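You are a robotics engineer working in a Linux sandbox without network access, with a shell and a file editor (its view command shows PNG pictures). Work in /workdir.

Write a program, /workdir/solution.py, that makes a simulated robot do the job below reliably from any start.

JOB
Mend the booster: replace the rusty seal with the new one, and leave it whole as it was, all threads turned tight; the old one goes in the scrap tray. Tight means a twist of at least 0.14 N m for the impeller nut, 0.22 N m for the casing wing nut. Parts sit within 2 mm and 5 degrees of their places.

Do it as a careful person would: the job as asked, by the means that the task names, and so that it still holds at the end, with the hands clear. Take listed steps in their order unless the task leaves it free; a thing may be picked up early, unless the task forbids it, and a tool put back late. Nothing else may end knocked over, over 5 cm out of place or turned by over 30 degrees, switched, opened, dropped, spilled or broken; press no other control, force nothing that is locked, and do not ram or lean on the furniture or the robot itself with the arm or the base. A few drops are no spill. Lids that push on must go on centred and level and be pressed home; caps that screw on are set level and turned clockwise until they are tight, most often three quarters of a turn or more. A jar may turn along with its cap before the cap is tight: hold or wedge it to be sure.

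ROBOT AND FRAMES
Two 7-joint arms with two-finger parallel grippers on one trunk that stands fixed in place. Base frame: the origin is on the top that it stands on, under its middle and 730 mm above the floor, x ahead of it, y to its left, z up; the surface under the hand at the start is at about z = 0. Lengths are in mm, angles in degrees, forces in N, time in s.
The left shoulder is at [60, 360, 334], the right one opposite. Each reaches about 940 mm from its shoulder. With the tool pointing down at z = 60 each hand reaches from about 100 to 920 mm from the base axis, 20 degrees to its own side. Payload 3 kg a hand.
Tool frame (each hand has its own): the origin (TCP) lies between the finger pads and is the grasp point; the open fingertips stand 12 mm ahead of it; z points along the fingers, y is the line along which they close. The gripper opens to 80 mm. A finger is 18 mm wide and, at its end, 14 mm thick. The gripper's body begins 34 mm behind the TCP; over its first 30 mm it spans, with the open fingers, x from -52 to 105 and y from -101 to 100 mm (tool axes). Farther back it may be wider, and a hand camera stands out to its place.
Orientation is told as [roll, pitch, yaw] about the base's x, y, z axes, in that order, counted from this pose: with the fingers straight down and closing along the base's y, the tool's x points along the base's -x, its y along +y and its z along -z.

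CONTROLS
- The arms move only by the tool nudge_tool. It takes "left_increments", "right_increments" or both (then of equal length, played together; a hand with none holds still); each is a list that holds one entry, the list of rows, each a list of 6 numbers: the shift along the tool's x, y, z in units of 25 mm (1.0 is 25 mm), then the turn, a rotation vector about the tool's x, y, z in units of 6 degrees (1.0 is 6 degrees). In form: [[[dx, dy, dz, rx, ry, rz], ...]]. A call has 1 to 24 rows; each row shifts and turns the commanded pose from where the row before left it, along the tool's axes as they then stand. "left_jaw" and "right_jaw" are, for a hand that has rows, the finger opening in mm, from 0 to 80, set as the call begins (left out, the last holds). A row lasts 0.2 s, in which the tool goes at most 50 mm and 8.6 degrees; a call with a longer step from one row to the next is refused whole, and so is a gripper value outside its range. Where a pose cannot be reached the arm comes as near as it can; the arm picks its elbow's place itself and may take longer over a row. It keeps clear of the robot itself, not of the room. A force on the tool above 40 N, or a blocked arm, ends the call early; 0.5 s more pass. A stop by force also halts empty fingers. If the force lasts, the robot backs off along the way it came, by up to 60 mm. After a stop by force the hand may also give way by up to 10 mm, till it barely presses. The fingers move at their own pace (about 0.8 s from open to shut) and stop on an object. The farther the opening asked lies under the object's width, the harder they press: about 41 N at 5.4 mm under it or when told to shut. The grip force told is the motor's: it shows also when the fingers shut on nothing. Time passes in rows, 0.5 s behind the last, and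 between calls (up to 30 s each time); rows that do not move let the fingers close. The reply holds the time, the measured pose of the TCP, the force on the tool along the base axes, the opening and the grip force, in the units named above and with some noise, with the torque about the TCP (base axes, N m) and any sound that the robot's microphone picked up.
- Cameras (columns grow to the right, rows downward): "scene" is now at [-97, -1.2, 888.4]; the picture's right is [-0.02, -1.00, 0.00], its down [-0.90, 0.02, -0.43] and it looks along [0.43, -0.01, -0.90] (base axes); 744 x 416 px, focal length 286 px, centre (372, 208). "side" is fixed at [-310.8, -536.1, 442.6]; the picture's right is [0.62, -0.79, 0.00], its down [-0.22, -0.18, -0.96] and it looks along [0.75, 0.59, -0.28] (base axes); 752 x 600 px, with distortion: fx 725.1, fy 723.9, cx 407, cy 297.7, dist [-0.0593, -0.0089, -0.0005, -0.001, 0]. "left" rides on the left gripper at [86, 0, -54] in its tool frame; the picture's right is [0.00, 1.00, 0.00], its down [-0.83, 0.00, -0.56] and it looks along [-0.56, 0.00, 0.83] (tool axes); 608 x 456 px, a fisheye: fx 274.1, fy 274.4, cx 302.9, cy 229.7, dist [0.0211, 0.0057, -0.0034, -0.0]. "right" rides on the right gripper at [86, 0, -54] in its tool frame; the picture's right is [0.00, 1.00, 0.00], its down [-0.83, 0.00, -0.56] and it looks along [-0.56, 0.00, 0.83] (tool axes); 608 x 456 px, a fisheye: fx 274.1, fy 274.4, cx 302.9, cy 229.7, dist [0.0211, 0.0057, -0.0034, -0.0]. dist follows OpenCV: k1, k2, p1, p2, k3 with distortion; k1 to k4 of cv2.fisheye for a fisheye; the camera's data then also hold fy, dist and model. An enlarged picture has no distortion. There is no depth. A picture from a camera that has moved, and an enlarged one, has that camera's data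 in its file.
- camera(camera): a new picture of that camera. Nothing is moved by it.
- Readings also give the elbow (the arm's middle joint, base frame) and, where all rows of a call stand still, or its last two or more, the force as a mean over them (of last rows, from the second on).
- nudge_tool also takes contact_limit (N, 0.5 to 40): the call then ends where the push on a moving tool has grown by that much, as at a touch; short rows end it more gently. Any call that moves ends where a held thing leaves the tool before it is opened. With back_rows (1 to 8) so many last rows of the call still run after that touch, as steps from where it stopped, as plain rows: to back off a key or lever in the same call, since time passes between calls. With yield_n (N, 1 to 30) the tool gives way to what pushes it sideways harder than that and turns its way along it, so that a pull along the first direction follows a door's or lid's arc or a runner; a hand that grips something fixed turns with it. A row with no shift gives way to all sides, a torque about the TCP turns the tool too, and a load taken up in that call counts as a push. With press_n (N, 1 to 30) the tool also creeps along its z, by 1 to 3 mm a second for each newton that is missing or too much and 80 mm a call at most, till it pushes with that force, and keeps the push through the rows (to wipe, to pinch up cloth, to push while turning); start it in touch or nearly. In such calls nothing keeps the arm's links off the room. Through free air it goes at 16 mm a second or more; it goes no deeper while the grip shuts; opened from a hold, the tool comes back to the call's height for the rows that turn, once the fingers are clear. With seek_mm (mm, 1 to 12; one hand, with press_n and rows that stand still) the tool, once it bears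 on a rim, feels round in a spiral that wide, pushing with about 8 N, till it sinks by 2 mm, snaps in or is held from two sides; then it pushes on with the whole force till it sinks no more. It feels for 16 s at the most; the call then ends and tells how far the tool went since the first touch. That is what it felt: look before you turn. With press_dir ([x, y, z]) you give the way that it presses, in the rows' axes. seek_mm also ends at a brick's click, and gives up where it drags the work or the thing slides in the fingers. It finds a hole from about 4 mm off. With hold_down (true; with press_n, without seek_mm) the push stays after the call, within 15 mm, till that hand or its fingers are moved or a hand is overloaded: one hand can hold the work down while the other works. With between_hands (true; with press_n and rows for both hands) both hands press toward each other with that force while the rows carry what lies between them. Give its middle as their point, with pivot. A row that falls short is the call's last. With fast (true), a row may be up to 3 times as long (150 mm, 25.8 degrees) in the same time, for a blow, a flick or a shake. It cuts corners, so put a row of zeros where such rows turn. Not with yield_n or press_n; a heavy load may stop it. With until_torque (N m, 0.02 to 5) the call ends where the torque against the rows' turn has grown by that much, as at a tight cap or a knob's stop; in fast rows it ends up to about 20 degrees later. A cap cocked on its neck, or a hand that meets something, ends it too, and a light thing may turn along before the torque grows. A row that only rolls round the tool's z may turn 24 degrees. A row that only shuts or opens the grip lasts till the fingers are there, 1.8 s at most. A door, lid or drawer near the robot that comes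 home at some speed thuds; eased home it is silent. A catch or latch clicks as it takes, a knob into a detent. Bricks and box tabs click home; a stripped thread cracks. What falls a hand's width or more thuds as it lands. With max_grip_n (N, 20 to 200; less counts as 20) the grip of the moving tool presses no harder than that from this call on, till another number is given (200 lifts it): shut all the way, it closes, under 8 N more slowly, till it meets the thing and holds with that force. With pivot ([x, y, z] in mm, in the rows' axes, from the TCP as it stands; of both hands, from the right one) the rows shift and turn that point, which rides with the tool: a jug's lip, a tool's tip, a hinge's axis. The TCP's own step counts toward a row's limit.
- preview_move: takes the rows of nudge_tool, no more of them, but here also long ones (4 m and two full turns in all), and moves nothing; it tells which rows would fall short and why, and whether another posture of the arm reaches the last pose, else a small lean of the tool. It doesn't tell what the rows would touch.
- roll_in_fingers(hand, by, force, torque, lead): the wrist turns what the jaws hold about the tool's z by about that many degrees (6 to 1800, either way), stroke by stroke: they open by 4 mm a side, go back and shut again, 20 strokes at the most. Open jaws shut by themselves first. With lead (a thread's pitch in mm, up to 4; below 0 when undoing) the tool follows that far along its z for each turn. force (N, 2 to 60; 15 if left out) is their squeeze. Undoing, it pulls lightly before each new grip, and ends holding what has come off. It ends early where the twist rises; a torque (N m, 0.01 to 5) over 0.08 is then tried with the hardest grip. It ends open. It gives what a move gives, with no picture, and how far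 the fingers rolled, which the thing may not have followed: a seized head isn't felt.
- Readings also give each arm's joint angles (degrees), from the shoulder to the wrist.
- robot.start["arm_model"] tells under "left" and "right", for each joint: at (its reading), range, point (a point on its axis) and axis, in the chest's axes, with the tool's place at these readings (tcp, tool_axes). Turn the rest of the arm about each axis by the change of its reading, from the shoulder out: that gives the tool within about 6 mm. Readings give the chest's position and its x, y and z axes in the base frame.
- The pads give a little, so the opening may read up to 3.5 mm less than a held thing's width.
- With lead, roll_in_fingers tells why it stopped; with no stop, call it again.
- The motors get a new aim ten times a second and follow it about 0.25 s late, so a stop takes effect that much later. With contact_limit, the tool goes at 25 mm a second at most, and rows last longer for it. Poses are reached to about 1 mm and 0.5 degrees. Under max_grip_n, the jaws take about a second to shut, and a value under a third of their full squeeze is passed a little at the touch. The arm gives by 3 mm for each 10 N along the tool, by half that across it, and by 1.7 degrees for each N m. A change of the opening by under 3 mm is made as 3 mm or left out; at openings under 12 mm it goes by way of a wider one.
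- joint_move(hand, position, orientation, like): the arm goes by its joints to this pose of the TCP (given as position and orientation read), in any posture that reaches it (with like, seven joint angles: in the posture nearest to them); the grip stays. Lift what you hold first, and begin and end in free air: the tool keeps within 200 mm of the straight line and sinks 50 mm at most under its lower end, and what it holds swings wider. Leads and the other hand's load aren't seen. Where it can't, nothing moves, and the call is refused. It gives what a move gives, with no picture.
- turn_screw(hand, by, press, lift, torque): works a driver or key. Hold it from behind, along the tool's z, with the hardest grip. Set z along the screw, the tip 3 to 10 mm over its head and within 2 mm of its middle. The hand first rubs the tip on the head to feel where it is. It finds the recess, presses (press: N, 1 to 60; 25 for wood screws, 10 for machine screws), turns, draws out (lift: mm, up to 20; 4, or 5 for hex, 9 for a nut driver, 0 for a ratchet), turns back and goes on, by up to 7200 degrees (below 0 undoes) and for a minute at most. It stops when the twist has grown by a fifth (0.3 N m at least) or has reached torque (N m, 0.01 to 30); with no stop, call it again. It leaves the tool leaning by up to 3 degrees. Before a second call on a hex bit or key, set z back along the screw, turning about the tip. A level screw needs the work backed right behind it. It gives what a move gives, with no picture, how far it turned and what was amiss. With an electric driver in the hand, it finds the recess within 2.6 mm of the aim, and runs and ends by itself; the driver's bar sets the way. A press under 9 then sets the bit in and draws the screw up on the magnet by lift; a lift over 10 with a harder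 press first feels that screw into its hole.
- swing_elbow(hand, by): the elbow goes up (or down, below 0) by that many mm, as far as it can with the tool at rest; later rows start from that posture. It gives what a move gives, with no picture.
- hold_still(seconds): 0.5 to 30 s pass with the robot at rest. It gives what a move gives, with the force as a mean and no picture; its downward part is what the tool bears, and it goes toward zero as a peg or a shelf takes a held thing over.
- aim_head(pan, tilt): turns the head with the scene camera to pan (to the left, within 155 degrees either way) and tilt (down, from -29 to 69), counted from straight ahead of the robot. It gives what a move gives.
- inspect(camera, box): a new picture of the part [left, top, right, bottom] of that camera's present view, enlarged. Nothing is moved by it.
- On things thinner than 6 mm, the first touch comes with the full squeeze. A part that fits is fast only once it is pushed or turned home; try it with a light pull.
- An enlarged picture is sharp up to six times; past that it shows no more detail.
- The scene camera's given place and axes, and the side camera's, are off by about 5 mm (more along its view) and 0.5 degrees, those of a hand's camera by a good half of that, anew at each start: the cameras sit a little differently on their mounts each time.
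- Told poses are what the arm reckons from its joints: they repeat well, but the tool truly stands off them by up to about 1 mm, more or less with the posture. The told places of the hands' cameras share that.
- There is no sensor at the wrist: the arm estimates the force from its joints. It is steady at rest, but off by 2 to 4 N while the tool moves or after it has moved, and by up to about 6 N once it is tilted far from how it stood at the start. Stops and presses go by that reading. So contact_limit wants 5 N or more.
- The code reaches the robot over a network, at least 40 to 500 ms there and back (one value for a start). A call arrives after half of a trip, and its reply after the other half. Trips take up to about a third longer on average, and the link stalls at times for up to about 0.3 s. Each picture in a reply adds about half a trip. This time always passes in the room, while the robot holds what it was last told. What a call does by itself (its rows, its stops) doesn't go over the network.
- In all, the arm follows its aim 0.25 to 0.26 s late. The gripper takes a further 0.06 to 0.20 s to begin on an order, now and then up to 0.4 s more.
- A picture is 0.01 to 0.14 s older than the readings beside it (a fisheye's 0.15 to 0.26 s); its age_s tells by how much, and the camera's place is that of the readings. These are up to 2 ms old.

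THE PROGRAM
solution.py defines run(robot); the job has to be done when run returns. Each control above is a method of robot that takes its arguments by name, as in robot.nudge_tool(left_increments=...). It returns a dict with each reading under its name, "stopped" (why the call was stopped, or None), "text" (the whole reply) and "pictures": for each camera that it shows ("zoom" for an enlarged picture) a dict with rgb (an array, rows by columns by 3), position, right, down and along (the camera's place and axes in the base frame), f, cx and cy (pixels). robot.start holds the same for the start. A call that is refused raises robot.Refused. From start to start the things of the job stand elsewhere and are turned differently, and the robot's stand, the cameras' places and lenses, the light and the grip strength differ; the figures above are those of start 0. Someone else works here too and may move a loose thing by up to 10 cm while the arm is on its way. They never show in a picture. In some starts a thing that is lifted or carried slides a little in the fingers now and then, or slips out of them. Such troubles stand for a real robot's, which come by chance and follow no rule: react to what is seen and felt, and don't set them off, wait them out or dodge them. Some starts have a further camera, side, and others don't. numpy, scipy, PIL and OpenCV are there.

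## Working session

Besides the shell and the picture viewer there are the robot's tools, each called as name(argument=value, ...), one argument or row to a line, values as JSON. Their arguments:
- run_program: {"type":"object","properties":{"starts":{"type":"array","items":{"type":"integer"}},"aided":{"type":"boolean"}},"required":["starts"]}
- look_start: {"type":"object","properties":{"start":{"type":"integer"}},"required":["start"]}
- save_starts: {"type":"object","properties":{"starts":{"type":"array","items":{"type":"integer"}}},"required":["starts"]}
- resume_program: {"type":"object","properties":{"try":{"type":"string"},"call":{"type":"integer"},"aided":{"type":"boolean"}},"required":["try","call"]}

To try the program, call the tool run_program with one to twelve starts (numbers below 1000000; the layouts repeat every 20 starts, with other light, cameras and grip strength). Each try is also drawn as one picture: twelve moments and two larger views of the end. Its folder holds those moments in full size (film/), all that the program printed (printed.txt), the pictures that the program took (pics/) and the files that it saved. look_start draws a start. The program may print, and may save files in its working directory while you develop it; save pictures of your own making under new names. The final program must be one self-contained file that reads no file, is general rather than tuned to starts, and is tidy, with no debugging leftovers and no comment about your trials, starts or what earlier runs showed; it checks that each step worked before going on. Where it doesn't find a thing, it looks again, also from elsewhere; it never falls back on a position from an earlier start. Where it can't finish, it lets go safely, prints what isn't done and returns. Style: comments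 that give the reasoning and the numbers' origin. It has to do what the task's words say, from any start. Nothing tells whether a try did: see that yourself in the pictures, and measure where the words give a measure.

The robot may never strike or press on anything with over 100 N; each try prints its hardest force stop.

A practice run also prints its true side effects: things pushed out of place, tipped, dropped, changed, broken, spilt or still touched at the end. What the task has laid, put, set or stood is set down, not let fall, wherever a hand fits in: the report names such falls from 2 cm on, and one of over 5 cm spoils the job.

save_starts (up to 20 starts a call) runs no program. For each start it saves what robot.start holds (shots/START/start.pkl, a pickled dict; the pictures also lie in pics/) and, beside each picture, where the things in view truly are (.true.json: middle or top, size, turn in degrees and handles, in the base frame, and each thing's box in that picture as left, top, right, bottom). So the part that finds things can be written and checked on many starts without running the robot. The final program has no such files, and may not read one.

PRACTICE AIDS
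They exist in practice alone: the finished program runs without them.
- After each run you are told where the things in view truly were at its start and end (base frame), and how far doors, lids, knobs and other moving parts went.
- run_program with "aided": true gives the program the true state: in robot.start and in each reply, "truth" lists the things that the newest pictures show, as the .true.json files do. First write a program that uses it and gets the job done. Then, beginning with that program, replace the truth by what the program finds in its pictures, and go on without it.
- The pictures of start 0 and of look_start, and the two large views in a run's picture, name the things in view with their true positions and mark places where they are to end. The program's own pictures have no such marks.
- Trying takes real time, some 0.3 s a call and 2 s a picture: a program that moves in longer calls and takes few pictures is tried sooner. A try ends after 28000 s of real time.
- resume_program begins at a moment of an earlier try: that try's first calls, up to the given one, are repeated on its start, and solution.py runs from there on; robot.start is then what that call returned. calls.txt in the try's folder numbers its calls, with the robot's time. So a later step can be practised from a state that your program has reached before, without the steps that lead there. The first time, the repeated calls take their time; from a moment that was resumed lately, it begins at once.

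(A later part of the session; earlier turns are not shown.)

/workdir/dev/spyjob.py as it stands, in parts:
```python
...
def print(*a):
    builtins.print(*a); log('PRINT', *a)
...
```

```bash
cd /workdir && for s in 21 63 109; do echo == $s; awk '/STEP scrap/{f=1} f' runs/025_start$s/log.txt | grep -v inspect | cut -c1-330 | awk 'NR<=30' | tail -18; awk '/STEP scrap/{f=1} f' runs/025_start$s/log.txt | grep preview | sed -E 's/#[0-9]+//; s/[0-9.]+/N/g' | cut -c1-200 | sort | uniq -c | sort -rn | head -5; done
```

```text
== 21
  #275 t531 nudge r 14  [305.1, -9.7, 157.8] [-0.1, 0.0, 89.8] F [2.5, -0.8, 0.9] Mz -0.06 op 26.9 g 29.4 q [46, -2, 9, 151, 0, 31, -35] el [100, -300, 653]  
  #276 preview every row is in reach
  #277 t532 nudge r 2  [304.8, -10.4, 215.0] [-0.1, 0.0, 89.8] F [2.4, 2.1, -0.4] Mz 0.07 op 26.9 g 29.3 q [46, -10, 9, 149, 2, 41, -37] el [67, -333, 659]  
  #278 preview every row is in reach
  #279 t535 nudge r 6  [284.5, -207.8, 215.2] [-0.1, 0.1, 89.8] F [4.2, 0.4, 1.9] Mz -0.14 op 26.9 g 29.4 q [65, -51, -40, 174, -37, 56, -29] el [22, -569, 583]  
FIT held rusty seal [ 283.98 -207.17  192.81   -0.01   -0.23    0.  ] share 0.82 guess [-0.5  0.7 -2.8  0.  -0.2  0. ] true [ 284. -207.  192.   -1.    2.    0.]
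SLIDE 2.16
  #282 preview right hand would fall short: row 15, 16, 17, 18, 19, 20, 21, 22, 23, 24 (row 15: the arm would meet the robot's body; short by 5.0 mm and 0.0 degrees; another posture of the arm reaches the last pose)
  #283 preview right hand would fall short: row 18, 19, 20, 21, 22, 23, 24 (row 18: the arm would meet the robot's body; short by 5.0 mm and 0.0 degrees; another posture of the arm reaches the last pose)
  #284 preview right hand would fall short: row 18, 19, 20, 21, 22, 23, 24 (row 18: the arm would meet the robot's body; short by 14.0 mm and 0.0 degrees; another posture of the arm reaches the last pose)
  #285 preview right hand would fall short: row 18, 19, 20, 21, 22, 23, 24 (row 18: the arm would meet the robot's body; short by 17.0 mm and 0.0 degrees; another posture of the arm reaches the last pose)
  #286 preview right hand would fall short: row 18, 19, 20, 21, 22, 23, 24 (row 18: the arm would meet the robot's body; short by 6.0 mm and 0.0 degrees; another posture of the arm reaches the last pose)
  #287 preview right hand would fall short: row 19, 20, 21, 22, 23, 24 (row 19: the arm would meet the robot's body; short by 24.0 mm and 0.0 degrees; another posture of the arm reaches the last pose)
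PRINT Stopped: the hand has no room at the scrap tray. Not done: scrap the rusty seal, put on the new seal, put on the spacer, put on the impeller, put on the impeller nut, put on the casing, put on the right wing nut, put on the left wing nut, tighten the right wing nut, tighten the left wing nut
  #288 t540 nudge r 24 contact_limit=8 [284.9, -207.9, 167.3] [-0.1, 0.0, 89.8] F [3.1, -0.1, 2.6] Mz -0.19 op 26.9 g 28.6 q [80, -53, -63, 174, -59, 56, -16] el [92, -598, 555]  right hand out of reach, approached as far as the arm can: row 17 (row 17: the arm would meet the robot's body; short by 3.0 mm and 0.0 degrees)
  #289 t541 nudge r 1 jaw=42.0 [284.8, -207.9, 167.3] [-0.1, 0.0, 89.8] F [3.1, -0.4, 2.6] Mz -0.19 op 42.1 g 0.0 q [80, -53, -63, 174, -59, 56, -16] el [92, -598, 555]  heard: thud
  #290 t542 nudge r 2  [284.5, -207.7, 197.9] [0.2, -0.2, 89.8] F [3.9, 0.3, 1.8] Mz -0.2 op 42.1 g 0.0 q [78, -58, -57, 173, -53, 62, -19] el [77, -614, 538]  
  #291 t544 nudge r 4  [284.0, -207.3, 329.3] [0.0, 0.2, 89.8] F [3.5, 0.9, 3.4] Mz -0.15 op 42.1 g 0.0 q [81, -69, -39, 161, -36, 84, -20] el [70, -636, 509]  
      4    preview right hand would fall short: row N, N, N, N, N, N, N (row N: the arm would meet the robot's body; short by N mm and N degrees; another posture of the arm reaches the last pose)
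      3    preview every row is in reach
      1    preview right hand would fall short: row N, N, N, N, N, N, N, N, N, N (row N: the arm would meet the robot's body; short by N mm and N degrees; another posture of the arm reaches the last pose)
      1    preview right hand would fall short: row N, N, N, N, N, N (row N: the arm would meet the robot's body; short by N mm and N degrees; another posture of the arm reaches the last pose)
== 63
  #282 preview every row is in reach
  #283 t530 nudge r 2  [255.0, -10.8, 215.1] [0.3, -0.3, 90.1] F [0.6, -2.5, -1.5] Mz -0.21 op 27.2 g 32.4 q [26, -18, 36, 154, 16, 42, -42] el [8, -331, 655]  
  #284 t532 swing r 0 hand=right by=200 [255.2, -10.7, 214.8] [0.3, -0.3, 90.1] F [0.3, -1.3, -2.3] Mz -0.21 op 27.2 g 33.2 q [50, -15, 11, 154, 5, 40, -33] el [45, -352, 660]  right hand out of reach, approached as far as the arm can: row 1
  #285 preview every row is in reach
  #286 t535 nudge r 6  [236.8, -200.8, 215.4] [0.3, 0.1, 90.0] F [1.2, -1.8, -3.0] Mz -0.07 op 27.2 g 32.6 q [-15, -98, 67, 174, 68, 101, -99] el [-228, -206, 322]  
FIT held rusty seal [ 236.58 -200.68  194.51   -0.14    0.13   -0.  ] share 0.85 guess [-0.2  0.3 -1.1  0.   0.1 -0. ] true [ 237. -200.  195.    0.    0.    0.]
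SLIDE 0.92
  #289 preview right hand would fall short: row 3, 10, 13, 14, 15, 16, 18, 19, 21, 22, 24 (row 3: joint 2, 4 at its end (1 is at the shoulder); short by 3.0 mm and 6.0 degrees; another posture of the arm reaches the last pose)
  #290 preview right hand would fall short: row 7, 15, 16, 17, 18, 19, 20, 21, 22, 23 (row 7: the arm would meet the robot's body; short by 28.0 mm and 4.0 degrees; another posture of the arm reaches the last pose)
  #291 preview right hand would fall short: row 16, 17, 18, 19, 20, 21, 22, 23, 24 (row 16: joint 2, 4 at its end (1 is at the shoulder); short by 28.0 mm and 0.0 degrees; another posture of the arm reaches the last pose)
  #292 preview right hand would fall short: row 6, 7, 8, 9, 10, 11, 12, 13, 14, 15, 16, 17, 18, 19, 20, 21, 22, 23, 24 (row 6: joint 2, 4 at its end (1 is at the shoulder); short by 3.0 mm and 3.0 degrees; another posture of the arm reaches the last pose)
  #293 preview right hand would fall short: row 16, 17, 18, 19, 20, 21, 22, 23, 24 (row 16: joint 4, 7 at its end (1 is at the shoulder); short by 17.0 mm and 5.0 degrees; another posture of the arm reaches the last pose)
  #294 preview right hand would fall short: row 17, 18, 19, 20, 21, 22, 23, 24 (row 17: joint 4, 7 at its end (1 is at the shoulder); short by 8.0 mm and 0.0 degrees; another posture of the arm reaches the last pose)
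PRINT Stopped: the hand has no room at the scrap tray. Not done: scrap the rusty seal, put on the new seal, put on the spacer, put on the impeller, put on the impeller nut, put on the casing, put on the right wing nut, put on the left wing nut, tighten the right wing nut, tighten the left wing nut
  #295 t537 nudge r 24 contact_limit=8 [236.3, -200.4, 212.4] [0.3, 0.1, 90.1] F [1.1, -1.6, -2.7] Mz -0.05 op 27.2 g 32.6 q [-14, -99, 68, 174, 68, 101, -99] el [-228, -207, 317]  right hand out of reach, approached as far as the arm can: row 2 (row 2: joint 2, 4 at its end (1 is at the shoulder); short by 4.0 mm and 0.0 degree
  #296 t538 nudge r 1 jaw=42.0 [236.3, -200.4, 212.3] [0.3, 0.1, 90.1] F [1.2, -1.6, -2.5] Mz -0.04 op 42.2 g 0.0 q [-14, -99, 68, 174, 69, 101, -99] el [-228, -207, 317]  heard: thud
  #297 t539 nudge r 3  [237.0, -200.6, 242.3] [0.2, 0.0, 90.1] F [0.0, -2.1, -2.4] Mz -0.05 op 42.2 g 0.2 q [-15, -94, 59, 172, 60, 99, -98] el [-230, -210, 353]  
  #298 t540 nudge r 3  [236.8, -200.5, 330.1] [0.0, 0.0, 90.0] F [-0.4, -1.8, -1.8] Mz -0.19 op 42.2 g 0.1 q [-14, -84, 41, 163, 41, 97, -92] el [-226, -234, 427]  
      3    preview every row is in reach
      2    preview right hand would fall short: row N, N, N, N, N, N, N, N, N (row N: joint N, N at its end (N is at the shoulder); short by N mm and N degrees; another posture of the arm reaches the last pos
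      1    preview right hand would fall short: row N, N, N, N, N, N, N, N, N, N, N, N, N, N, N, N, N, N, N (row N: joint N, N at its end (N is at the shoulder); short by N mm and N degrees; another posture o
      1    preview right hand would fall short: row N, N, N, N, N, N, N, N, N, N, N (row N: joint N, N at its end (N is at the shoulder); short by N mm and N degrees; another posture of the arm reaches the la
      1    preview right hand would fall short: row N, N, N, N, N, N, N, N, N, N (row N: the arm would meet the robot's body; short by N mm and N degrees; another posture of the arm reaches the last pose)
== 109
  #289 t569 nudge r 6  [254.7, 40.0, 117.8] [0.1, -0.1, 89.8] F [0.6, 1.7, 1.8] Mz 0.12 op 41.9 g 0.1 q [28, 8, 34, 148, -11, 25, -18] el [139, -265, 637]  
  #290 t570 nudge r 2  [254.8, 40.1, 118.3] [0.1, -0.1, 89.8] F [0.1, 1.5, 0.8] Mz 0.08 op 41.9 g 0.0 q [28, 8, 34, 148, -11, 26, -18] el [138, -266, 637]  
  #291 t572 nudge r 6 contact_limit=8 [254.4, 40.1, 102.8] [0.1, -0.1, 89.8] F [1.3, 0.1, 0.7] Mz -0.05 op 41.9 g 0.0 q [29, 11, 32, 148, -15, 23, -15] el [152, -258, 630]  
  #292 t574 nudge r 1 jaw=0.0 [254.5, 40.1, 102.8] [0.1, -0.1, 89.8] F [1.6, 0.5, 0.7] Mz -0.03 op 26.8 g 44.3 q [29, 11, 32, 148, -15, 23, -15] el [152, -258, 630]  
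  #293 t577 nudge r 14  [255.2, 40.0, 158.1] [0.1, -0.1, 89.8] F [1.4, 2.5, -1.2] Mz -0.15 op 26.8 g 44.2 q [27, 1, 37, 148, -1, 32, -25] el [100, -284, 649]  
  #294 preview every row is in reach
  #295 t578 nudge r 2  [255.0, 40.1, 215.3] [0.1, -0.1, 89.7] F [1.1, 1.4, 0.2] Mz -0.12 op 26.8 g 44.4 q [28, -9, 36, 146, 8, 41, -32] el [52, -309, 656]  
  #296 preview every row is in reach
  #297 t580 nudge r 5  [248.9, -103.8, 215.5] [0.1, -0.1, 89.8] F [0.0, 1.2, -0.9] Mz -0.08 op 26.8 g 44.3 q [33, -33, 24, 168, 19, 45, -50] el [-50, -392, 640]  
FIT held rusty seal [ 248.76 -103.95  194.78    0.04   -0.04    0.  ] share 0.96 guess [-0.1  0.   0.1  0.  -0.   0. ] true [ 249. -104.  195.    0.    0.    0.]
SLIDE 0.18
PRINT Stopped: the hand has no room at the scrap tray. Not done: scrap the rusty seal, put on the new seal, put on the spacer, put on the impeller, put on the impeller nut, put on the casing, put on the right wing nut, put on the left wing nut, tighten the right wing nut, tighten the left wing nut
  #300 t586 nudge r 24 contact_limit=8 [249.5, -104.1, 143.5] [0.1, -0.1, 89.8] F [0.1, 1.1, 0.6] Mz -0.21 op 26.8 g 43.5 q [31, -18, 27, 170, 18, 27, -49] el [17, -342, 657]  
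  #301 t592 nudge r 24 contact_limit=8 [249.2, -103.4, 71.3] [0.1, -0.1, 89.8] F [-1.4, 0.5, -0.3] Mz -0.18 op 26.8 g 43.9 q [23, 3, 28, 170, -7, 8, -31] el [125, -290, 646]  
  #302 t596 nudge r 17 contact_limit=8 [248.9, -104.2, 24.7] [0.1, -0.1, 89.8] F [1.0, 0.4, -0.8] Mz -0.17 op 26.8 g 44.1 q [45, 16, -1, 165, -36, -1, -10] el [177, -245, 616]  17: TOUCH; cmd now lies on the row's line, as far along as the tool got 
  #303 t597 nudge r 1 jaw=42.0 [248.9, -104.2, 24.7] [0.1, -0.1, 89.8] F [1.2, 0.3, -0.7] Mz -0.16 op 41.9 g 0.1 q [45, 16, -1, 165, -36, -1, -10] el [177, -245, 616]  
  #304 t598 nudge r 2  [249.0, -103.8, 54.4] [0.1, -0.1, 89.8] F [0.8, 2.5, -0.4] Mz -0.15 op 41.9 g 0.0 q [28, 8, 18, 168, -24, 5, -19] el [153, -281, 637]  
  #305 t600 nudge r 8  [248.5, -104.4, 330.0] [0.1, -0.2, 89.8] F [1.4, 0.8, -0.5] Mz -0.05 op 41.9 g 0.1 q [30, -46, 21, 157, 17, 68, -51] el [-105, -421, 610]  
      3    preview every row is in reach
```

```bash
cd /workdir && for s in 84 155; do echo == $s;  grep preview runs/025_start$s/log.txt | sed -E 's/#[0-9]+//; s/[0-9.]+/N/g' | cut -c1-250 | sort | uniq -c | sort -rn | head -8; grep STEP runs/025_start$s/log.txt; done
```

```text
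== 84
     81    preview every row is in reach
     44    preview right hand would fall short: row N, N, N, N, N, N, N, N, N, N, N, N, N, N, N, N, N, N, N, N, N, N, N, N (row N: the arm would meet the other arm; short by N mm and N degrees; no clear posture reaches the last pose from here)
     30    preview right hand would fall short: row N, N, N, N, N, N, N, N, N, N, N, N, N, N, N, N, N, N, N, N, N, N (row N: the arm would meet the other arm; short by N mm and N degrees; no clear posture reaches the last pose from here)
     20    preview right hand would fall short: row N, N, N, N, N, N, N, N (row N: the arm would meet the other arm; short by N mm and N degrees; no clear posture reaches the last pose from here)
     18    preview right hand would fall short: row N, N, N, N, N, N, N, N, N, N, N, N, N, N, N, N, N, N, N, N, N, N, N, N (row N: the arm would meet the other arm; short by N mm and N degrees; no clear posture reaches the last pose from here; it does with t
     18    preview right hand would fall short: row N, N, N, N, N, N, N, N, N, N, N, N, N, N, N, N, N, N, N, N, N (row N: the arm would meet the other arm; short by N mm and N degrees; no clear posture reaches the last pose from here; it does with the tool t
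     16    preview right hand would fall short: row N, N, N, N, N, N, N, N, N, N, N, N, N, N, N, N, N, N, N, N, N, N, N (row N: the arm would meet the other arm; short by N mm and N degrees; no clear posture reaches the last pose from here)
     15    preview right hand would fall short: row N, N, N, N, N, N (row N: the arm would meet the other arm; short by N mm and N degrees; no clear posture reaches the last pose from here)
STEP find new seal 20
STEP remove left wing nut 156
STEP remove right wing nut 208
STEP remove casing 259
STEP remove impeller nut 284
STEP remove impeller 337
STEP remove spacer 360
STEP scrap rusty seal 381
STEP install new seal 410
== 155
     85    preview every row is in reach
     17    preview right hand would fall short: row N, N, N, N, N (row N: the arm would meet the robot's body; short by N mm and N degrees; no clear posture reaches the last pose from here; it does with the tool turned by [-N, N, N] degrees about the base ax
     13    preview right hand would fall short: row N, N, N, N (row N: the arm would meet the robot's body; short by N mm and N degrees; another posture of the arm reaches the last pose)
      7    preview right hand would fall short: row N, N, N, N, N, N (row N: the arm would meet the robot's body; short by N mm and N degrees; no clear posture reaches the last pose from here; it does with the tool turned by [-N, N, N] degrees about the base
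      4    preview right hand would fall short: row N, N, N, N, N, N, N, N (row N: the arm would meet the robot's body; short by N mm and N degrees; no clear posture reaches the last pose from here; it does with the tool turned by [-N, N, N] degrees about th
      4    preview right hand would fall short: row N, N, N, N, N (row N: the arm would meet the robot's body; short by N mm and N degrees; another posture of the arm reaches the last pose)
      4    preview right hand would fall short: row N, N, N, N (row N: the arm would meet the robot's body; short by N mm and N degrees; no clear posture reaches the last pose from here; it does with the tool turned by [-N, N, N] degrees about the base axes)
      3    preview right hand would fall short: row N, N, N, N, N, N, N (row N: the arm would meet the robot's body; short by N mm and N degrees; no clear posture reaches the last pose from here; it does with the tool turned by [-N, N, N] degrees about the b
STEP find new seal 20
STEP remove left wing nut 37
STEP remove right wing nut 89
STEP remove casing 143
STEP remove impeller nut 167
STEP remove impeller 221
STEP remove spacer 243
STEP scrap rusty seal 264
STEP install new seal 291
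STEP install spacer 487
STEP install impeller 516
STEP install impeller nut 542
```

```bash
cd /workdir && cat dev/off.py | head -60; python3 - <<'E'
import json,glob,numpy as np
for s in range(20):
    seen={}
    for f in glob.glob(f'shots/{s}/**/*.true.json',recursive=True):
        d=json.load(open(f)); d=d if isinstance(d,list) else d.get('things',d)
        for t in d: seen[t['name']]=t
    if s==0: print({k:(v.get('centre'),v.get('size')) for k,v in seen.items()})
    def c(n):
        t=[v for k,v in seen.items() if n in k]
        return (t[0]['centre'][:2],t[0].get('yaw')) if t else None
    p,t,n,l=c('motor'),c('tray'),c('new seal'),c('leaflet')
    R=lambda q:round(np.hypot(q[0][0]-60,q[0][1]+360)) if q else None
    L=lambda q:round(np.hypot(q[0][0]-60,q[0][1]-360)) if q else None
    print(s,'pump',p,R(p),L(p),'tray',t,R(t),L(t),'seal',n and n[0],R(n),L(n),'leaf',l)
E
```

```text
# offline helpers
import sys,json,glob,os,math,numpy as np,cv2
src=''.join(open(f).read() for f in sorted(glob.glob('/workdir/src/*.py')))
exec(compile(src,'src','exec'),globals())
np.set_printoptions(suppress=True,linewidth=200,precision=2)
def loadpic(f):
    d=json.load(open(f[:-4]+'.json'));d['rgb']=cv2.imread(f)[:,:,::-1].copy();return d
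def runpics(run):
    meta=json.load(open(f'/workdir/runs/{run}/pics.json'))
    fs=[f for f in sorted(glob.glob(f'/workdir/runs/{run}/pics/*.png'),key=lambda f:int(os.path.basename(f).split('_')[0])) if not os.path.basename(f).startswith('000')]
    assert len(fs)>=len(meta),(len(fs),len(meta))
    for m,f in zip(meta,fs[len(fs)-len(meta):]):
        m['file']=f
    return meta
def pic(m):
    d=dict(m['pic']);d['rgb']=cv2.imread(m['file'])[:,:,::-1].copy();return d
def tru(m,name): return [t for t in (m['truth'] or []) if name in t['name']]
def draw(view,strokes,half=None,out=600,weights=None):
    mid,n=view.outline(strokes)
    c=(mid.min(0)+mid.max(0))/2;half=half or (mid.max(0)-mid.min(0)).max()*0.62
    k=out/(2*half);M=np.array([[k,0,-k*(c[0]-half)],[0,k,-k*(c[1]-half)]])
    im=cv2.warpAffine(view.rgb.astype(np.uint8)[:,:,::-1].copy(),M,(out,out),flags=cv2.INTER_CUBIC)
    for i,p in enumerate(mid@M[:,:2].T+M[:,2]):
        cv2.circle(im,(int(p[0]*16),int(p[1]*16)),20,(0,255,0) if weights is None or weights[i]>0 else (0,0,255),-1,cv2.LINE_AA,4)
    return im
def sheet(ims,n,out='/tmp/m1.png',labels=None):
    H=max(i.shape[0] for i in ims);W=max(i.shape[1] for i in ims);R=(len(ims)+n-1)//n
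    M=np.zeros((R*H,n*W,3),np.uint8)
    for k,i in enumerate(ims):
        y,x=k//n*H,k%n*W;M[y:y+i.shape[0],x:x+i.shape[1]]=i
        if labels: cv2.putText(M,str(labels[k]),(x+3,y+14),0,0.5,(0,255,255),1)
    cv2.imwrite(out,M)
def tune(obs,build,p,reach=0.4):
    """obs: [(view,where)], build(p)->strokes"""
    p=np.array(p,float)
    for it in range(2):
        ms=[match(v,placed(build(p),w),max(reach*v.scale(w[:3]),1.5)) for v,w in obs]
        p0=p.copy()
        p=least_squares(lambda q:np.concatenate([(q-p0)*2]+[misfit(v,placed(build(q),w),m) for (v,w),m in zip(obs,ms)]),p,loss='soft_l1',f_scale=.5).x
    return p,np.mean([(m[2]>0).mean() for m in ms])
def T0(s):
    d={}
    for t in json.load(open(f'/workdir/shots/{s%20}/pics/000_scene.true.json'))['things']: d.setdefault(t['name'],t)
    return d
def fits(pattern,part,kinds=None):
    out=[]
    for d in sorted(glob.glob('/workdir/runs/'+pattern)):
        if not os.path.exists(d+'/pics.json'): continue
        for m in runpics(os.path.basename(d)):
            if part in m.get('part','-') and (part!='impeller' or m['part']==part) and (kinds is None or m['kind'] in kinds):
                m['run']=os.path.basename(d);out.append(m)
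    return out
def vw(m): return View(pic(m),np.array(m['error']),np.array(m['wood']))
def hough(obs,rs,zs,arc=180,top=12):
    from scipy.ndimage import maximum_filter
    A=np.zeros((len(rs),len(zs)))
    for v,w in obs:
        f=bearing(w,v.place)-w[3]
        for i,r in enumerate(rs):
            S=np.array([placed(circle(r,z,count=48,arc=(f-arc,f+arc)),w) for z in zs])
{'new seal': ([329.0, 146.0, 8.0], [28.0, 28.0, 16.0]), 'blue booster casing': ([294.0, 40.0, 116.0], [135.0, 103.0, 68.0]), 'casing wing nut': ([305.0, -18.0, 137.0], [37.0, 16.0, 20.0]), 'scrap tray': (None, [100.0, 80.0]), 'booster pump leaflet': ([537.0, 45.0, 133.0], [420.0, 193.0, 265.0])}Traceback (most recent call last):
  File "<stdin>", line 11, in <module>
  File "<stdin>", line 10, in c
KeyError: 'centre'
```

View /workdir/runs/025_start84/film.png

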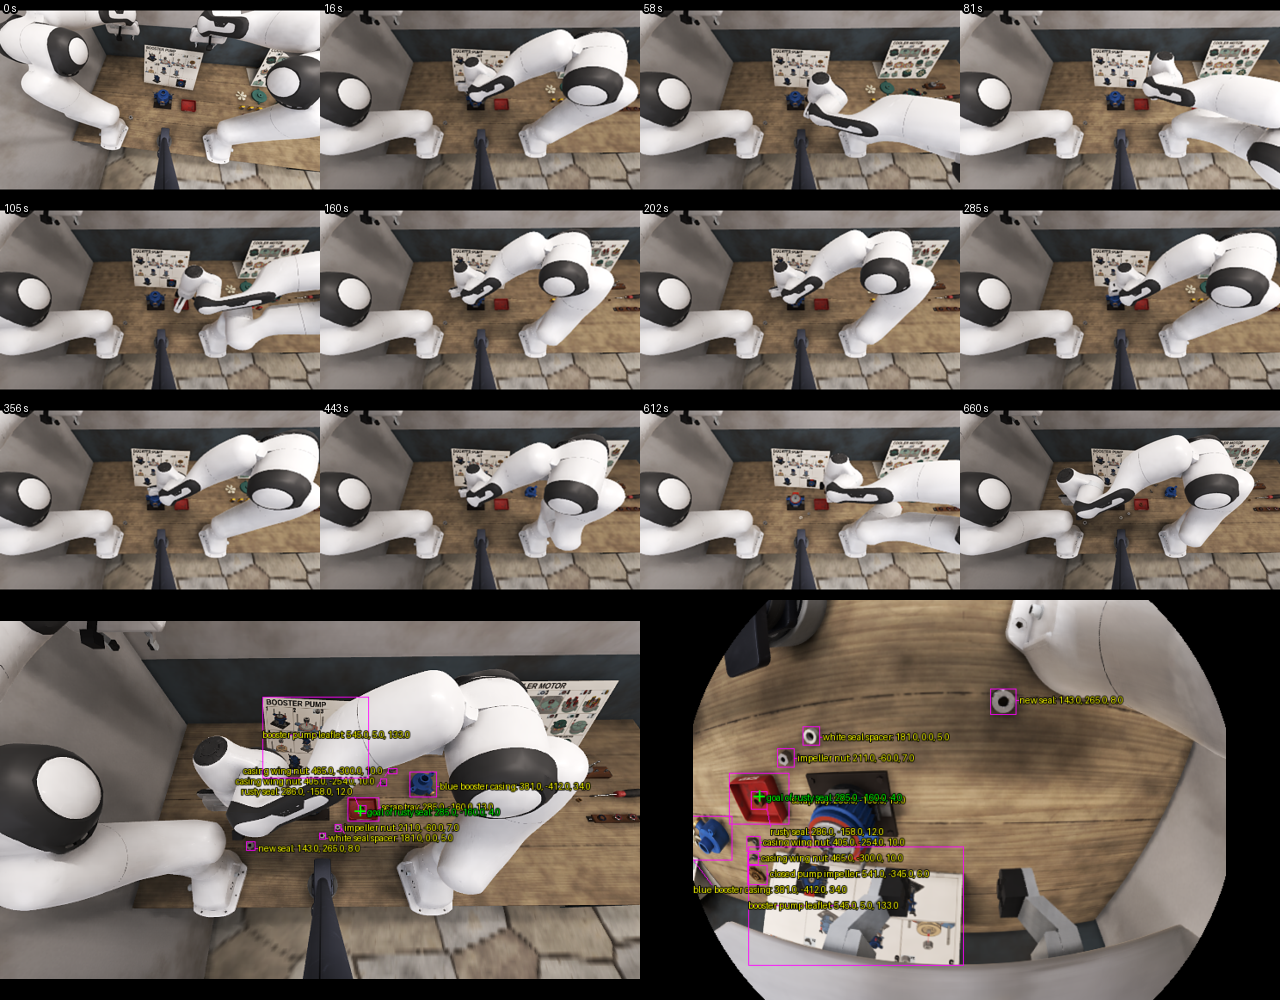

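```bash
cd /workdir && python3 - <<'E'
import json,glob,numpy as np
for s in range(20):
    seen={}
    for f in glob.glob(f'shots/{s}/**/*.true.json',recursive=True):
        d=json.load(open(f)); d=d if isinstance(d,list) else d.get('things',d)
        for t in d: seen[t['name']]=t
    if s==0: print(seen['scrap tray'], list(seen))
    def c(n):
        t=[v for k,v in seen.items() if n in k]
        return ([round(x) for x in (t[0].get('centre') or t[0].get('top'))[:2]],t[0].get('yaw')) if t else None
    p,t,n,l=c('casing wing'),c('tray'),c('new seal'),c('leaflet')
    p=c('booster casing'); p[0][0]+=11
    R=lambda q:round(np.hypot(q[0][0]-60,q[0][1]+360)) if q else None
    L=lambda q:round(np.hypot(q[0][0]-60,q[0][1]-360)) if q else None
    print(s,'pump',p[0],R(p),L(p),'tray',t,R(t),L(t),'seal',n and n[0],R(n),L(n),'leaf',l)
E
python3 - <<'E'
import cv2,numpy as np
ims=[cv2.imread(f'/workdir/shots/{s}/pics/000_scene.png')[60:380,100:744] for s in (1,3,4,6,9,15,18,11)]
cv2.imwrite('/tmp/m1.png',np.vstack([np.hstack(ims[i:i+2]) for i in range(0,8,2)]))
E
```

```text
{'name': 'scrap tray', 'top': [281.0, -105.0, 4.0], 'size': [100.0, 80.0], 'yaw': 35.0} ['new seal', 'blue booster casing', 'casing wing nut', 'scrap tray', 'booster pump leaflet']
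0 pump [305, 40] 469 403 tray ([281, -105], 35.0) 337 515 seal [329, 146] 573 344 leaf ([537, 45], -99.0)
1 pump [304, -10] 427 443 tray ([285, -210], -90.0) 270 613 seal [380, -133] 392 588 leaf ([581, 29], -96.0)
2 pump [304, 40] 469 402 tray ([285, -160], -90.0) 301 567 seal [169, 206] 576 189 leaf ([586, -82], -85.0)
3 pump [254, -10] 400 418 tray ([235, -210], -90.0) 230 596 seal [279, 171] 574 289 leaf ([495, 82], -110.0)
4 pump [304, 40] 469 402 tray ([285, -160], -90.0) 301 567 seal [143, 265] 630 126 leaf ([545, 5], -95.0)
5 pump [254, 90] 490 332 tray ([303, -55], 18.0) 390 481 seal [183, 200] 573 202 leaf ([527, 169], -82.0)
6 pump [304, -60] 387 486 tray ([188, -80], 82.0) 308 458 seal [276, 75] 486 358 leaf ([596, 4], -90.0)
7 pump [205, 90] 473 306 tray ([208, -55], -126.0) 339 441 seal [116, 212] 575 158 leaf ([483, -28], -93.0)
8 pump [304, 40] 469 402 tray ([327, -103], 70.0) 371 534 seal [146, -10] 360 380 leaf ([584, 97], -83.0)
9 pump [255, 40] 445 375 tray ([253, -102], 93.0) 322 501 seal [253, 170] 564 271 leaf ([546, -22], -89.0)
10 pump [254, -10] 400 418 tray ([258, -160], -36.0) 281 556 seal [125, 119] 483 250 leaf ([494, -46], -83.0)
11 pump [304, 40] 469 402 tray ([256, -85], -173.0) 338 486 seal [138, -4] 364 372 leaf ([503, -89], -92.0)
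12 pump [255, 90] 490 333 tray ([238, -51], 12.0) 357 448 seal [105, 128] 490 236 leaf ([465, -4], -84.0)
13 pump [254, -10] 400 418 tray ([279, -159], 53.0) 297 563 seal [240, 118] 511 302 leaf ([528, -110], -91.0)
14 pump [304, 90] 512 364 tray ([324, -66], -126.0) 395 501 seal [428, 175] 649 412 leaf ([596, 168], -97.0)
15 pump [304, 40] 469 402 tray ([271, -99], -144.0) 336 505 seal [82, 62] 423 299 leaf ([488, 70], -92.0)
16 pump [305, 140] 557 329 tray ([273, 2], -11.0) 420 417 seal [313, 282] 690 265 leaf ([552, 156], -75.0)
17 pump [304, -10] 427 443 tray ([316, -159], -130.0) 325 579 seal [423, -110] 441 594 leaf ([595, 47], -82.0)
18 pump [254, -10] 400 418 tray ([235, -210], -90.0) 230 596 seal [103, 55] 417 308 leaf ([538, -27], -82.0)
19 pump [305, 40] 469 403 tray ([339, -108], 69.0) 376 545 seal [406, 152] 618 404 leaf ([563, 102], -96.0)
```

View /tmp/m1.png

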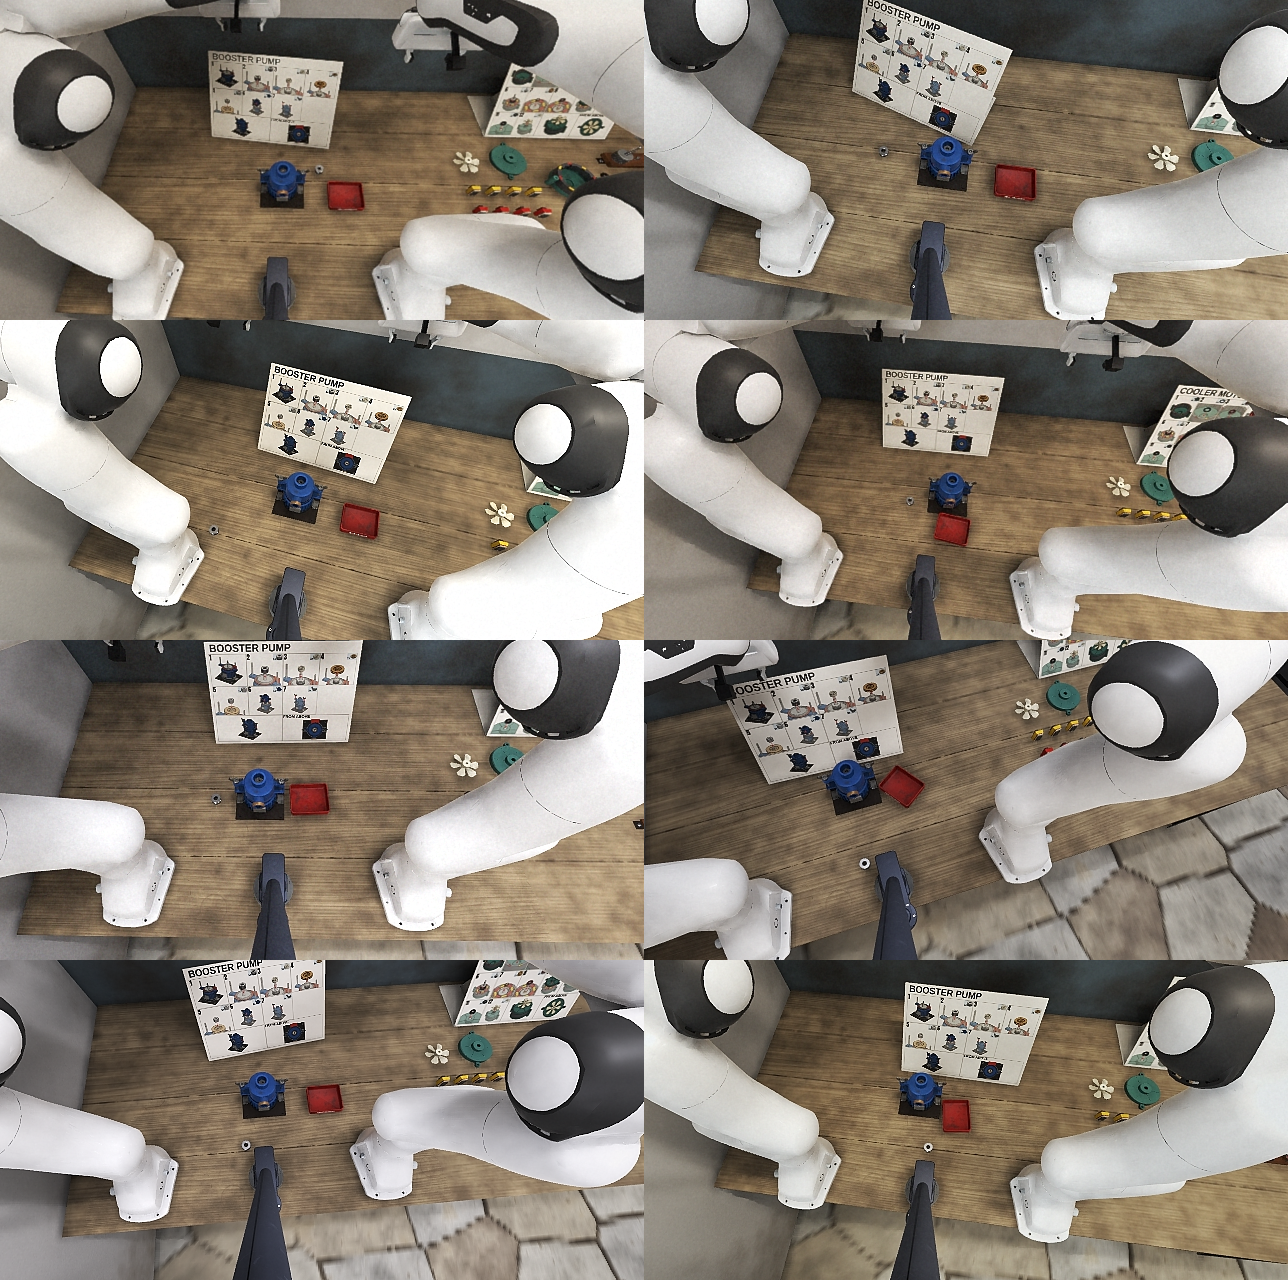

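```bash
cd /workdir && awk '/STEP install new seal/{f=1} f' runs/025_start84/log.txt | grep -v inspect | sed -E 's/right hand would fall short: row [0-9, ]+//' | cut -c1-260 | awk 'NR<=12 || NR%22==0' ; grep -c preview runs/025_start84/log.txt; sed -n '/STEP find/,/STEP remove left/p' runs/025_start84/log.txt | grep -v -e preview -e inspect | cut -c1-150 | head -50
```

```text
STEP install new seal 410
  #411 preview (row 19: the arm would meet the other arm; short by 10.0 mm and 4.0 degrees; no clear posture reaches the last pose from here)
  #412 preview (row 21: the arm would meet the other arm; short by 13.0 mm and 4.0 degrees; no clear posture reaches the last pose from here)
  #413 preview (row 17: the arm would meet the other arm; short by 10.0 mm and 4.0 degrees; no clear posture reaches the last pose from here)
  #414 preview (row 22: the arm would meet the other arm; short by 7.0 mm and 1.0 degrees; no clear posture reaches the last pose from here)
  #415 preview (row 23: the arm would meet the other arm; short by 20.0 mm and 3.0 degrees; no clear posture reaches the last pose from here)
  #416 preview (row 17: the arm would meet the other arm; short by 16.0 mm and 3.0 degrees; no clear posture reaches the last pose from here)
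  #417 preview (row 19: the arm would meet the other arm; short by 12.0 mm and 4.0 degrees; no clear posture reaches the last pose from here)
  #418 preview (row 21: the arm would meet the other arm; short by 19.0 mm and 5.0 degrees; no clear posture reaches the last pose from here)
  #419 preview (row 17: the arm would meet the other arm; short by 11.0 mm and 4.0 degrees; no clear posture reaches the last pose from here)
  #420 preview (row 19: the arm would meet the other arm; short by 20.0 mm and 3.0 degrees; no clear posture reaches the last pose from here)
  #421 preview (row 20: the arm would meet the other arm; short by 7.0 mm and 1.0 degrees; no clear posture reaches the last pose from here)
  #431 preview (row 20: the arm would meet the other arm; short by 5.0 mm and 3.0 degrees; no clear posture reaches the last pose from here; it does with the tool turned by [0.0, 15.0, 0.0] degrees about the base axes)
  #453 preview (row 1: the arm would meet the other arm; short by 21.0 mm and 0.0 degrees; no clear posture reaches the last pose from here; it does with the tool turned by [26.0, 15.0, 0.0] degre
  #475 preview (row 3: the arm would meet the other arm; short by 4.0 mm and 12.0 degrees; no clear posture reaches the last pose from here)
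  #497 preview (row 21: the arm would meet the robot's body; short by 7.0 mm and 0.0 degrees; no clear posture reaches the last pose from here; it does with the tool turned by [8.0, 29.0, 4.0] degrees about the base axes)
  #519 preview (row 1: the arm would meet the other arm; short by 21.0 mm and 0.0 degrees; no clear posture reaches the last pose from here)
  #541 preview (row 3: the arm would meet the other arm; short by 6.0 mm and 14.0 degrees; no clear posture reaches the last pose from here)
  #563 preview (row 22: the arm would meet the robot's body; short by 12.0 mm and 0.0 degrees; no clear posture reaches the last pose from here; it does with the tool turned by [15.0, 25.0, 7.0] degrees about the base axes)
  #585 preview (row 1: the arm would meet the other arm; short by 21.0 mm and 0.0 degrees; no clear posture reaches the last pose from here)
  #607 preview (row 2: the arm would meet the other arm; short by 2.0 mm and 4.0 degrees; no clear posture reaches the last pose from here)
  #629 preview (row 24: the arm would meet the robot's body; short by 30.0 mm and 0.0 degrees; no clear posture reaches the last pose from here; it does with the tool turned by [11.0, 10.0, 4.0] degrees about the base axes)
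  #651 preview (row 1: the arm would meet the other arm; short by 29.0 mm and 0.0 degrees; no clear posture reaches the last pose from here)
  #673 preview (row 2: the arm would meet the other arm; short by 3.0 mm and 5.0 degrees; no clear posture reaches the last pose from here)
  #695 preview (row 23: the arm would meet the robot's body; short by 42.0 mm and 0.0 degrees; no clear posture reaches the last pose from here)
  #717 preview (row 2: the arm would meet the other arm; short by 28.0 mm and 0.0 degrees; no clear posture reaches the last pose from here)
432
STEP find new seal 20
  #23 t33 nudge r 13  [304.8, 39.9, 214.2] [0.1, 0.0, -0.2] F [3.0, -0.1, -1.5] Mz -0.14 op 80.0 g 0.0 q [32, -4, 26, 142, 2, 41, 57] el [86, -300, 65
FIT fit15 new seal [296.37  31.52   0.     0.     0.     0.  ] share 0.18 guess [-8.4 -8.3  0.   0.   0.   0. ] true [143. 265.   0. 118.   0.   0.]
  #27 t35 nudge r 3  [304.8, 39.9, 215.2] [0.1, 0.0, -0.1] F [2.0, -0.3, -2.7] Mz 0.02 op 80.0 g 0.1 q [32, -4, 26, 142, 3, 42, 57] el [86, -301, 654]
FIT fit110 new seal [380.47  38.99   0.     0.     0.     0.  ] share 0.28 guess [75.7 -0.9  0.   0.   0.   0. ] true [143. 265.   0. 118.   0.   0.]
FIT fit110 new seal [267.98  29.97   0.     0.     0.     0.  ] share 0.25 guess [-36.8  -9.9   0.    0.    0.    0. ] true [143. 265.   0. 118.   0. 
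FIT fit110 new seal [347.21 -34.26   0.     0.     0.     0.  ] share 0.33 guess [ 42.5 -74.1   0.    0.    0.    0. ] true [143. 265.   0. 118.   0. 
  #31 t39 nudge r 13  [304.6, -75.6, 215.2] [0.2, -0.2, 90.2] F [2.0, 1.3, -1.9] Mz 0.0 op 80.0 g 0.0 q [43, -19, 7, 158, 4, 41, -44] el [33, -371, 65
FIT fit110 new seal [307.34   8.98   0.     0.     0.     0.  ] share 0.27 guess [ 2.6 84.1  0.   0.   0.   0. ] true [143. 265.   0. 118.   0.   0.]
FIT fit110 new seal [256.11 -23.91   0.     0.     0.     0.  ] share 0.28 guess [-48.6  51.2   0.    0.    0.    0. ] true [143. 265.   0. 118.   0. 
FIT fit110 new seal [278.95  33.22   0.     0.     0.     0.  ] share 0.20 guess [-25.8 108.3   0.    0.    0.    0. ] true [143. 265.   0. 118.   0. 
  #35 t42 nudge r 13  [190.0, 40.1, 214.5] [-0.1, -0.2, 0.1] F [2.1, -0.1, -0.1] Mz 0.12 op 80.0 g 0.0 q [36, -14, 37, 150, 12, 41, 63] el [23, -326, 
FIT fit110 new seal [288.37  25.2    0.     0.     0.     0.  ] share 0.24 guess [ 98.6 -14.7   0.    0.    0.    0. ] true [143. 265.   0. 118.   0. 
FIT fit110 new seal [275.13  47.66   0.     0.     0.     0.  ] share 0.27 guess [85.4  7.8  0.   0.   0.   0. ] true [143. 265.   0. 118.   0.   0.]
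FIT fit110 new seal [248.36 100.06   0.     0.     0.     0.  ] share 0.24 guess [58.6 60.2  0.   0.   0.   0. ] true [143. 265.   0. 118.   0.   0.]
  #39 t48 nudge r 24  [411.3, 39.4, 215.5] [-0.1, -0.1, 172.7] F [1.1, 0.7, -0.3] Mz -0.05 op 80.0 g 0.0 q [30, 7, 19, 129, -3, 44, -122] el [145, -28
  #40 t49 nudge r 2  [420.2, 39.6, 215.2] [0.0, 0.0, -179.8] F [0.7, -1.8, -2.3] Mz -0.05 op 80.0 g 0.1 q [29, 8, 19, 128, -3, 45, -130] el [151, -279
FIT fit110 new seal [510.47  59.01   0.     0.     0.     0.  ] share 0.36 guess [90.7 19.1  0.   0.   0.   0. ] true [143. 265.   0. 118.   0.   0.]
FIT fit110 new seal [321.79  21.67   0.     0.     0.     0.  ] share 0.00 guess [-98.  -18.2   0.    0.    0.    0. ] true [143. 265.   0. 118.   0. 
FIT fit110 new seal [470.79 106.07   0.     0.     0.     0.  ] share 0.15 guess [51.  66.2  0.   0.   0.   0. ] true [143. 265.   0. 118.   0.   0.]
  #44 t52 nudge r 9  [304.5, 154.8, 215.1] [-0.2, 0.0, -119.9] F [2.2, -1.6, -1.8] Mz 0.03 op 80.0 g 0.0 q [35, 14, 31, 121, -9, 47, -169] el [155, -2
FIT fit110 new seal [298.02  74.48   0.     0.     0.     0.  ] share 0.28 guess [ -6.7 -80.4   0.    0.    0.    0. ] true [143. 265.   0. 118.   0. 
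FIT fit110 new seal [354.57 102.4    0.     0.     0.     0.  ] share 0.26 guess [ 49.8 -52.5   0.    0.    0.    0. ] true [143. 265.   0. 118.   0. 
FIT fit110 new seal [287.87  47.53   0.     0.     0.     0.  ] share 0.31 guess [ -16.9 -107.3    0.     0.     0.     0. ] true [143. 265.   0. 118.
  #48 t58 nudge r 24  [189.3, -75.2, 214.8] [0.0, -0.3, 59.8] F [2.9, 1.2, -0.1] Mz 0.02 op 80.0 g 0.1 q [36, -37, 35, 168, 28, 47, -14] el [-79, -403
  #49 t59 nudge r 1  [189.6, -75.0, 215.0] [0.0, -0.2, 60.1] F [2.6, 1.1, -0.3] Mz 0.03 op 80.0 g 0.0 q [36, -37, 35, 168, 28, 47, -15] el [-79, -402,
FIT fit110 new seal [249.28 -23.48   0.     0.     0.     0.  ] share 0.27 guess [59.5 51.6  0.   0.   0.   0. ] true [143. 265.   0. 118.   0.   0.]
FIT fit110 new seal [278.94 -50.36   0.     0.     0.     0.  ] share 0.29 guess [89.2 24.8  0.   0.   0.   0. ] true [143. 265.   0. 118.   0.   0.]
FIT fit110 new seal [ 249.79 -110.57    0.      0.      0.      0.  ] share 0.00 guess [ 60.  -35.4   0.    0.    0.    0. ] true [143. 265.   0. 118.
  #52 t61 swing r 0 hand=right by=200 [189.7, -75.0, 214.9] [-0.1, -0.2, 60.1] F [2.6, 1.1, -0.1] Mz -0.04 op 80.0 g 0.0 q [51, -33, 17, 169, 13, 44, 
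  #54 t63 nudge r 9  [420.6, -75.5, 215.2] [0.0, 0.1, 120.1] F [-0.1, -1.0, -0.1] Mz -0.01 op 80.0 g 0.0 q [44, -5, -6, 143, -1, 41, -81] el [105, -32
FIT fit110 new seal [459.14 -86.51   0.     0.     0.     0.  ] share 0.32 guess [ 39.4 -11.4   0.    0.    0.    0. ] true [143. 265.   0. 118.   0. 
FIT fit110 new seal [ 450.28 -110.97    0.      0.      0.      0.  ] share 0.20 guess [ 30.5 -35.8   0.    0.    0.    0. ] true [143. 265.   0. 118.
FIT fit110 new seal [476.32 -42.81   0.     0.     0.     0.  ] share 0.13 guess [56.6 32.3  0.   0.   0.   0. ] true [143. 265.   0. 118.   0.   0.]
  #58 t68 nudge r 17  [189.4, 155.3, 215.3] [0.0, 0.2, -0.2] F [0.7, -0.6, -2.7] Mz 0.05 op 80.0 g 0.1 q [58, 6, 18, 130, -3, 44, 78] el [99, -250, 63
FIT fit110 new seal [142.47 254.17   0.     0.     0.     0.  ] share 0.16 guess [-47.3  99.3   0.    0.    0.    0. ] true [143. 265.   0. 118.   0. 
FIT fit110 new seal [249.09 101.44   0.     0.     0.     0.  ] share 0.27 guess [ 59.3 -53.4   0.    0.    0.    0. ] true [143. 265.   0. 118.   0. 
FIT fit110 new seal [282.96 128.16   0.     0.     0.     0.  ] share 0.22 guess [ 93.2 -26.7   0.    0.    0.    0. ] true [143. 265.   0. 118.   0. 
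  #62 t74 nudge r 24  [386.5, 154.3, 215.2] [0.1, -0.1, -179.9] F [1.7, -0.4, -0.6] Mz 0.0 op 80.0 g 0.1 q [33, 20, 26, 112, -11, 50, -115] el [188, -
  #63 t75 nudge r 5  [419.7, 154.7, 215.2] [0.1, -0.1, -150.2] F [0.4, -0.4, -1.0] Mz 0.08 op 80.0 g 0.1 q [28, 24, 29, 108, -15, 52, -145] el [211, -
FIT fit110 new seal [524.31 155.2    0.     0.     0.     0.  ] share 0.15 guess [104.6   0.3   0.    0.    0.    0. ] true [143. 265.   0. 118.   0. 
FIT fit110 new seal [521.32 122.58   0.     0.     0.     0.  ] share 0.22 guess [101.6 -32.3   0.    0.    0.    0. ] true [143. 265.   0. 118.   0. 
FIT fit110 new seal [483.78  83.1    0.     0.     0.     0.  ] share 0.13 guess [ 64.  -71.8   0.    0.    0.    0. ] true [143. 265.   0. 118.   0. 
  #66 t77 swing r 0 hand=right by=200 [419.5, 154.8, 215.1] [0.1, -0.1, -150.3] F [0.4, -0.4, -1.0] Mz 0.06 op 80.0 g 0.1 q [28, 24, 29, 108, -15, 52,
  #68 t81 nudge r 17  [304.6, -190.7, 214.6] [0.1, -0.1, 89.9] F [2.2, 1.5, 1.3] Mz -0.04 op 80.0 g 0.1 q [17, -38, 21, 171, 18, 46, -68] el [-74, -37
FIT fit110 new seal [ 253.47 -199.15    0.      0.      0.      0.  ] share 0.00 guess [-51.3  -9.    0.    0.    0.    0. ] true [143. 265.   0. 118.
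FIT fit110 new seal [257.12 -92.03   0.     0.     0.     0.  ] share 0.28 guess [-47.6  98.1   0.    0.    0.    0. ] true [143. 265.   0. 118.   0. 
FIT fit110 new seal [ 318.5  -203.97    0.      0.      0.      0.  ] share 0.00 guess [ 13.7 -13.8   0.    0.    0.    0. ] true [143. 265.   0. 118.
  #71 t82 swing r 0 hand=right by=200 [304.8, -190.4, 214.8] [0.1, -0.1, 90.0] F [1.1, 2.1, 0.8] Mz 0.08 op 80.0 g 0.1 q [27, -36, 9, 171, 8, 45, -61]
  #73 t87 nudge r 14  [74.1, 39.9, 214.7] [0.0, -0.1, 0.0] F [2.8, -0.3, 0.3] Mz 0.02 op 80.0 g 0.1 q [83, -15, 5, 154, 2, 40, 87] el [53, -360, 661] 
```

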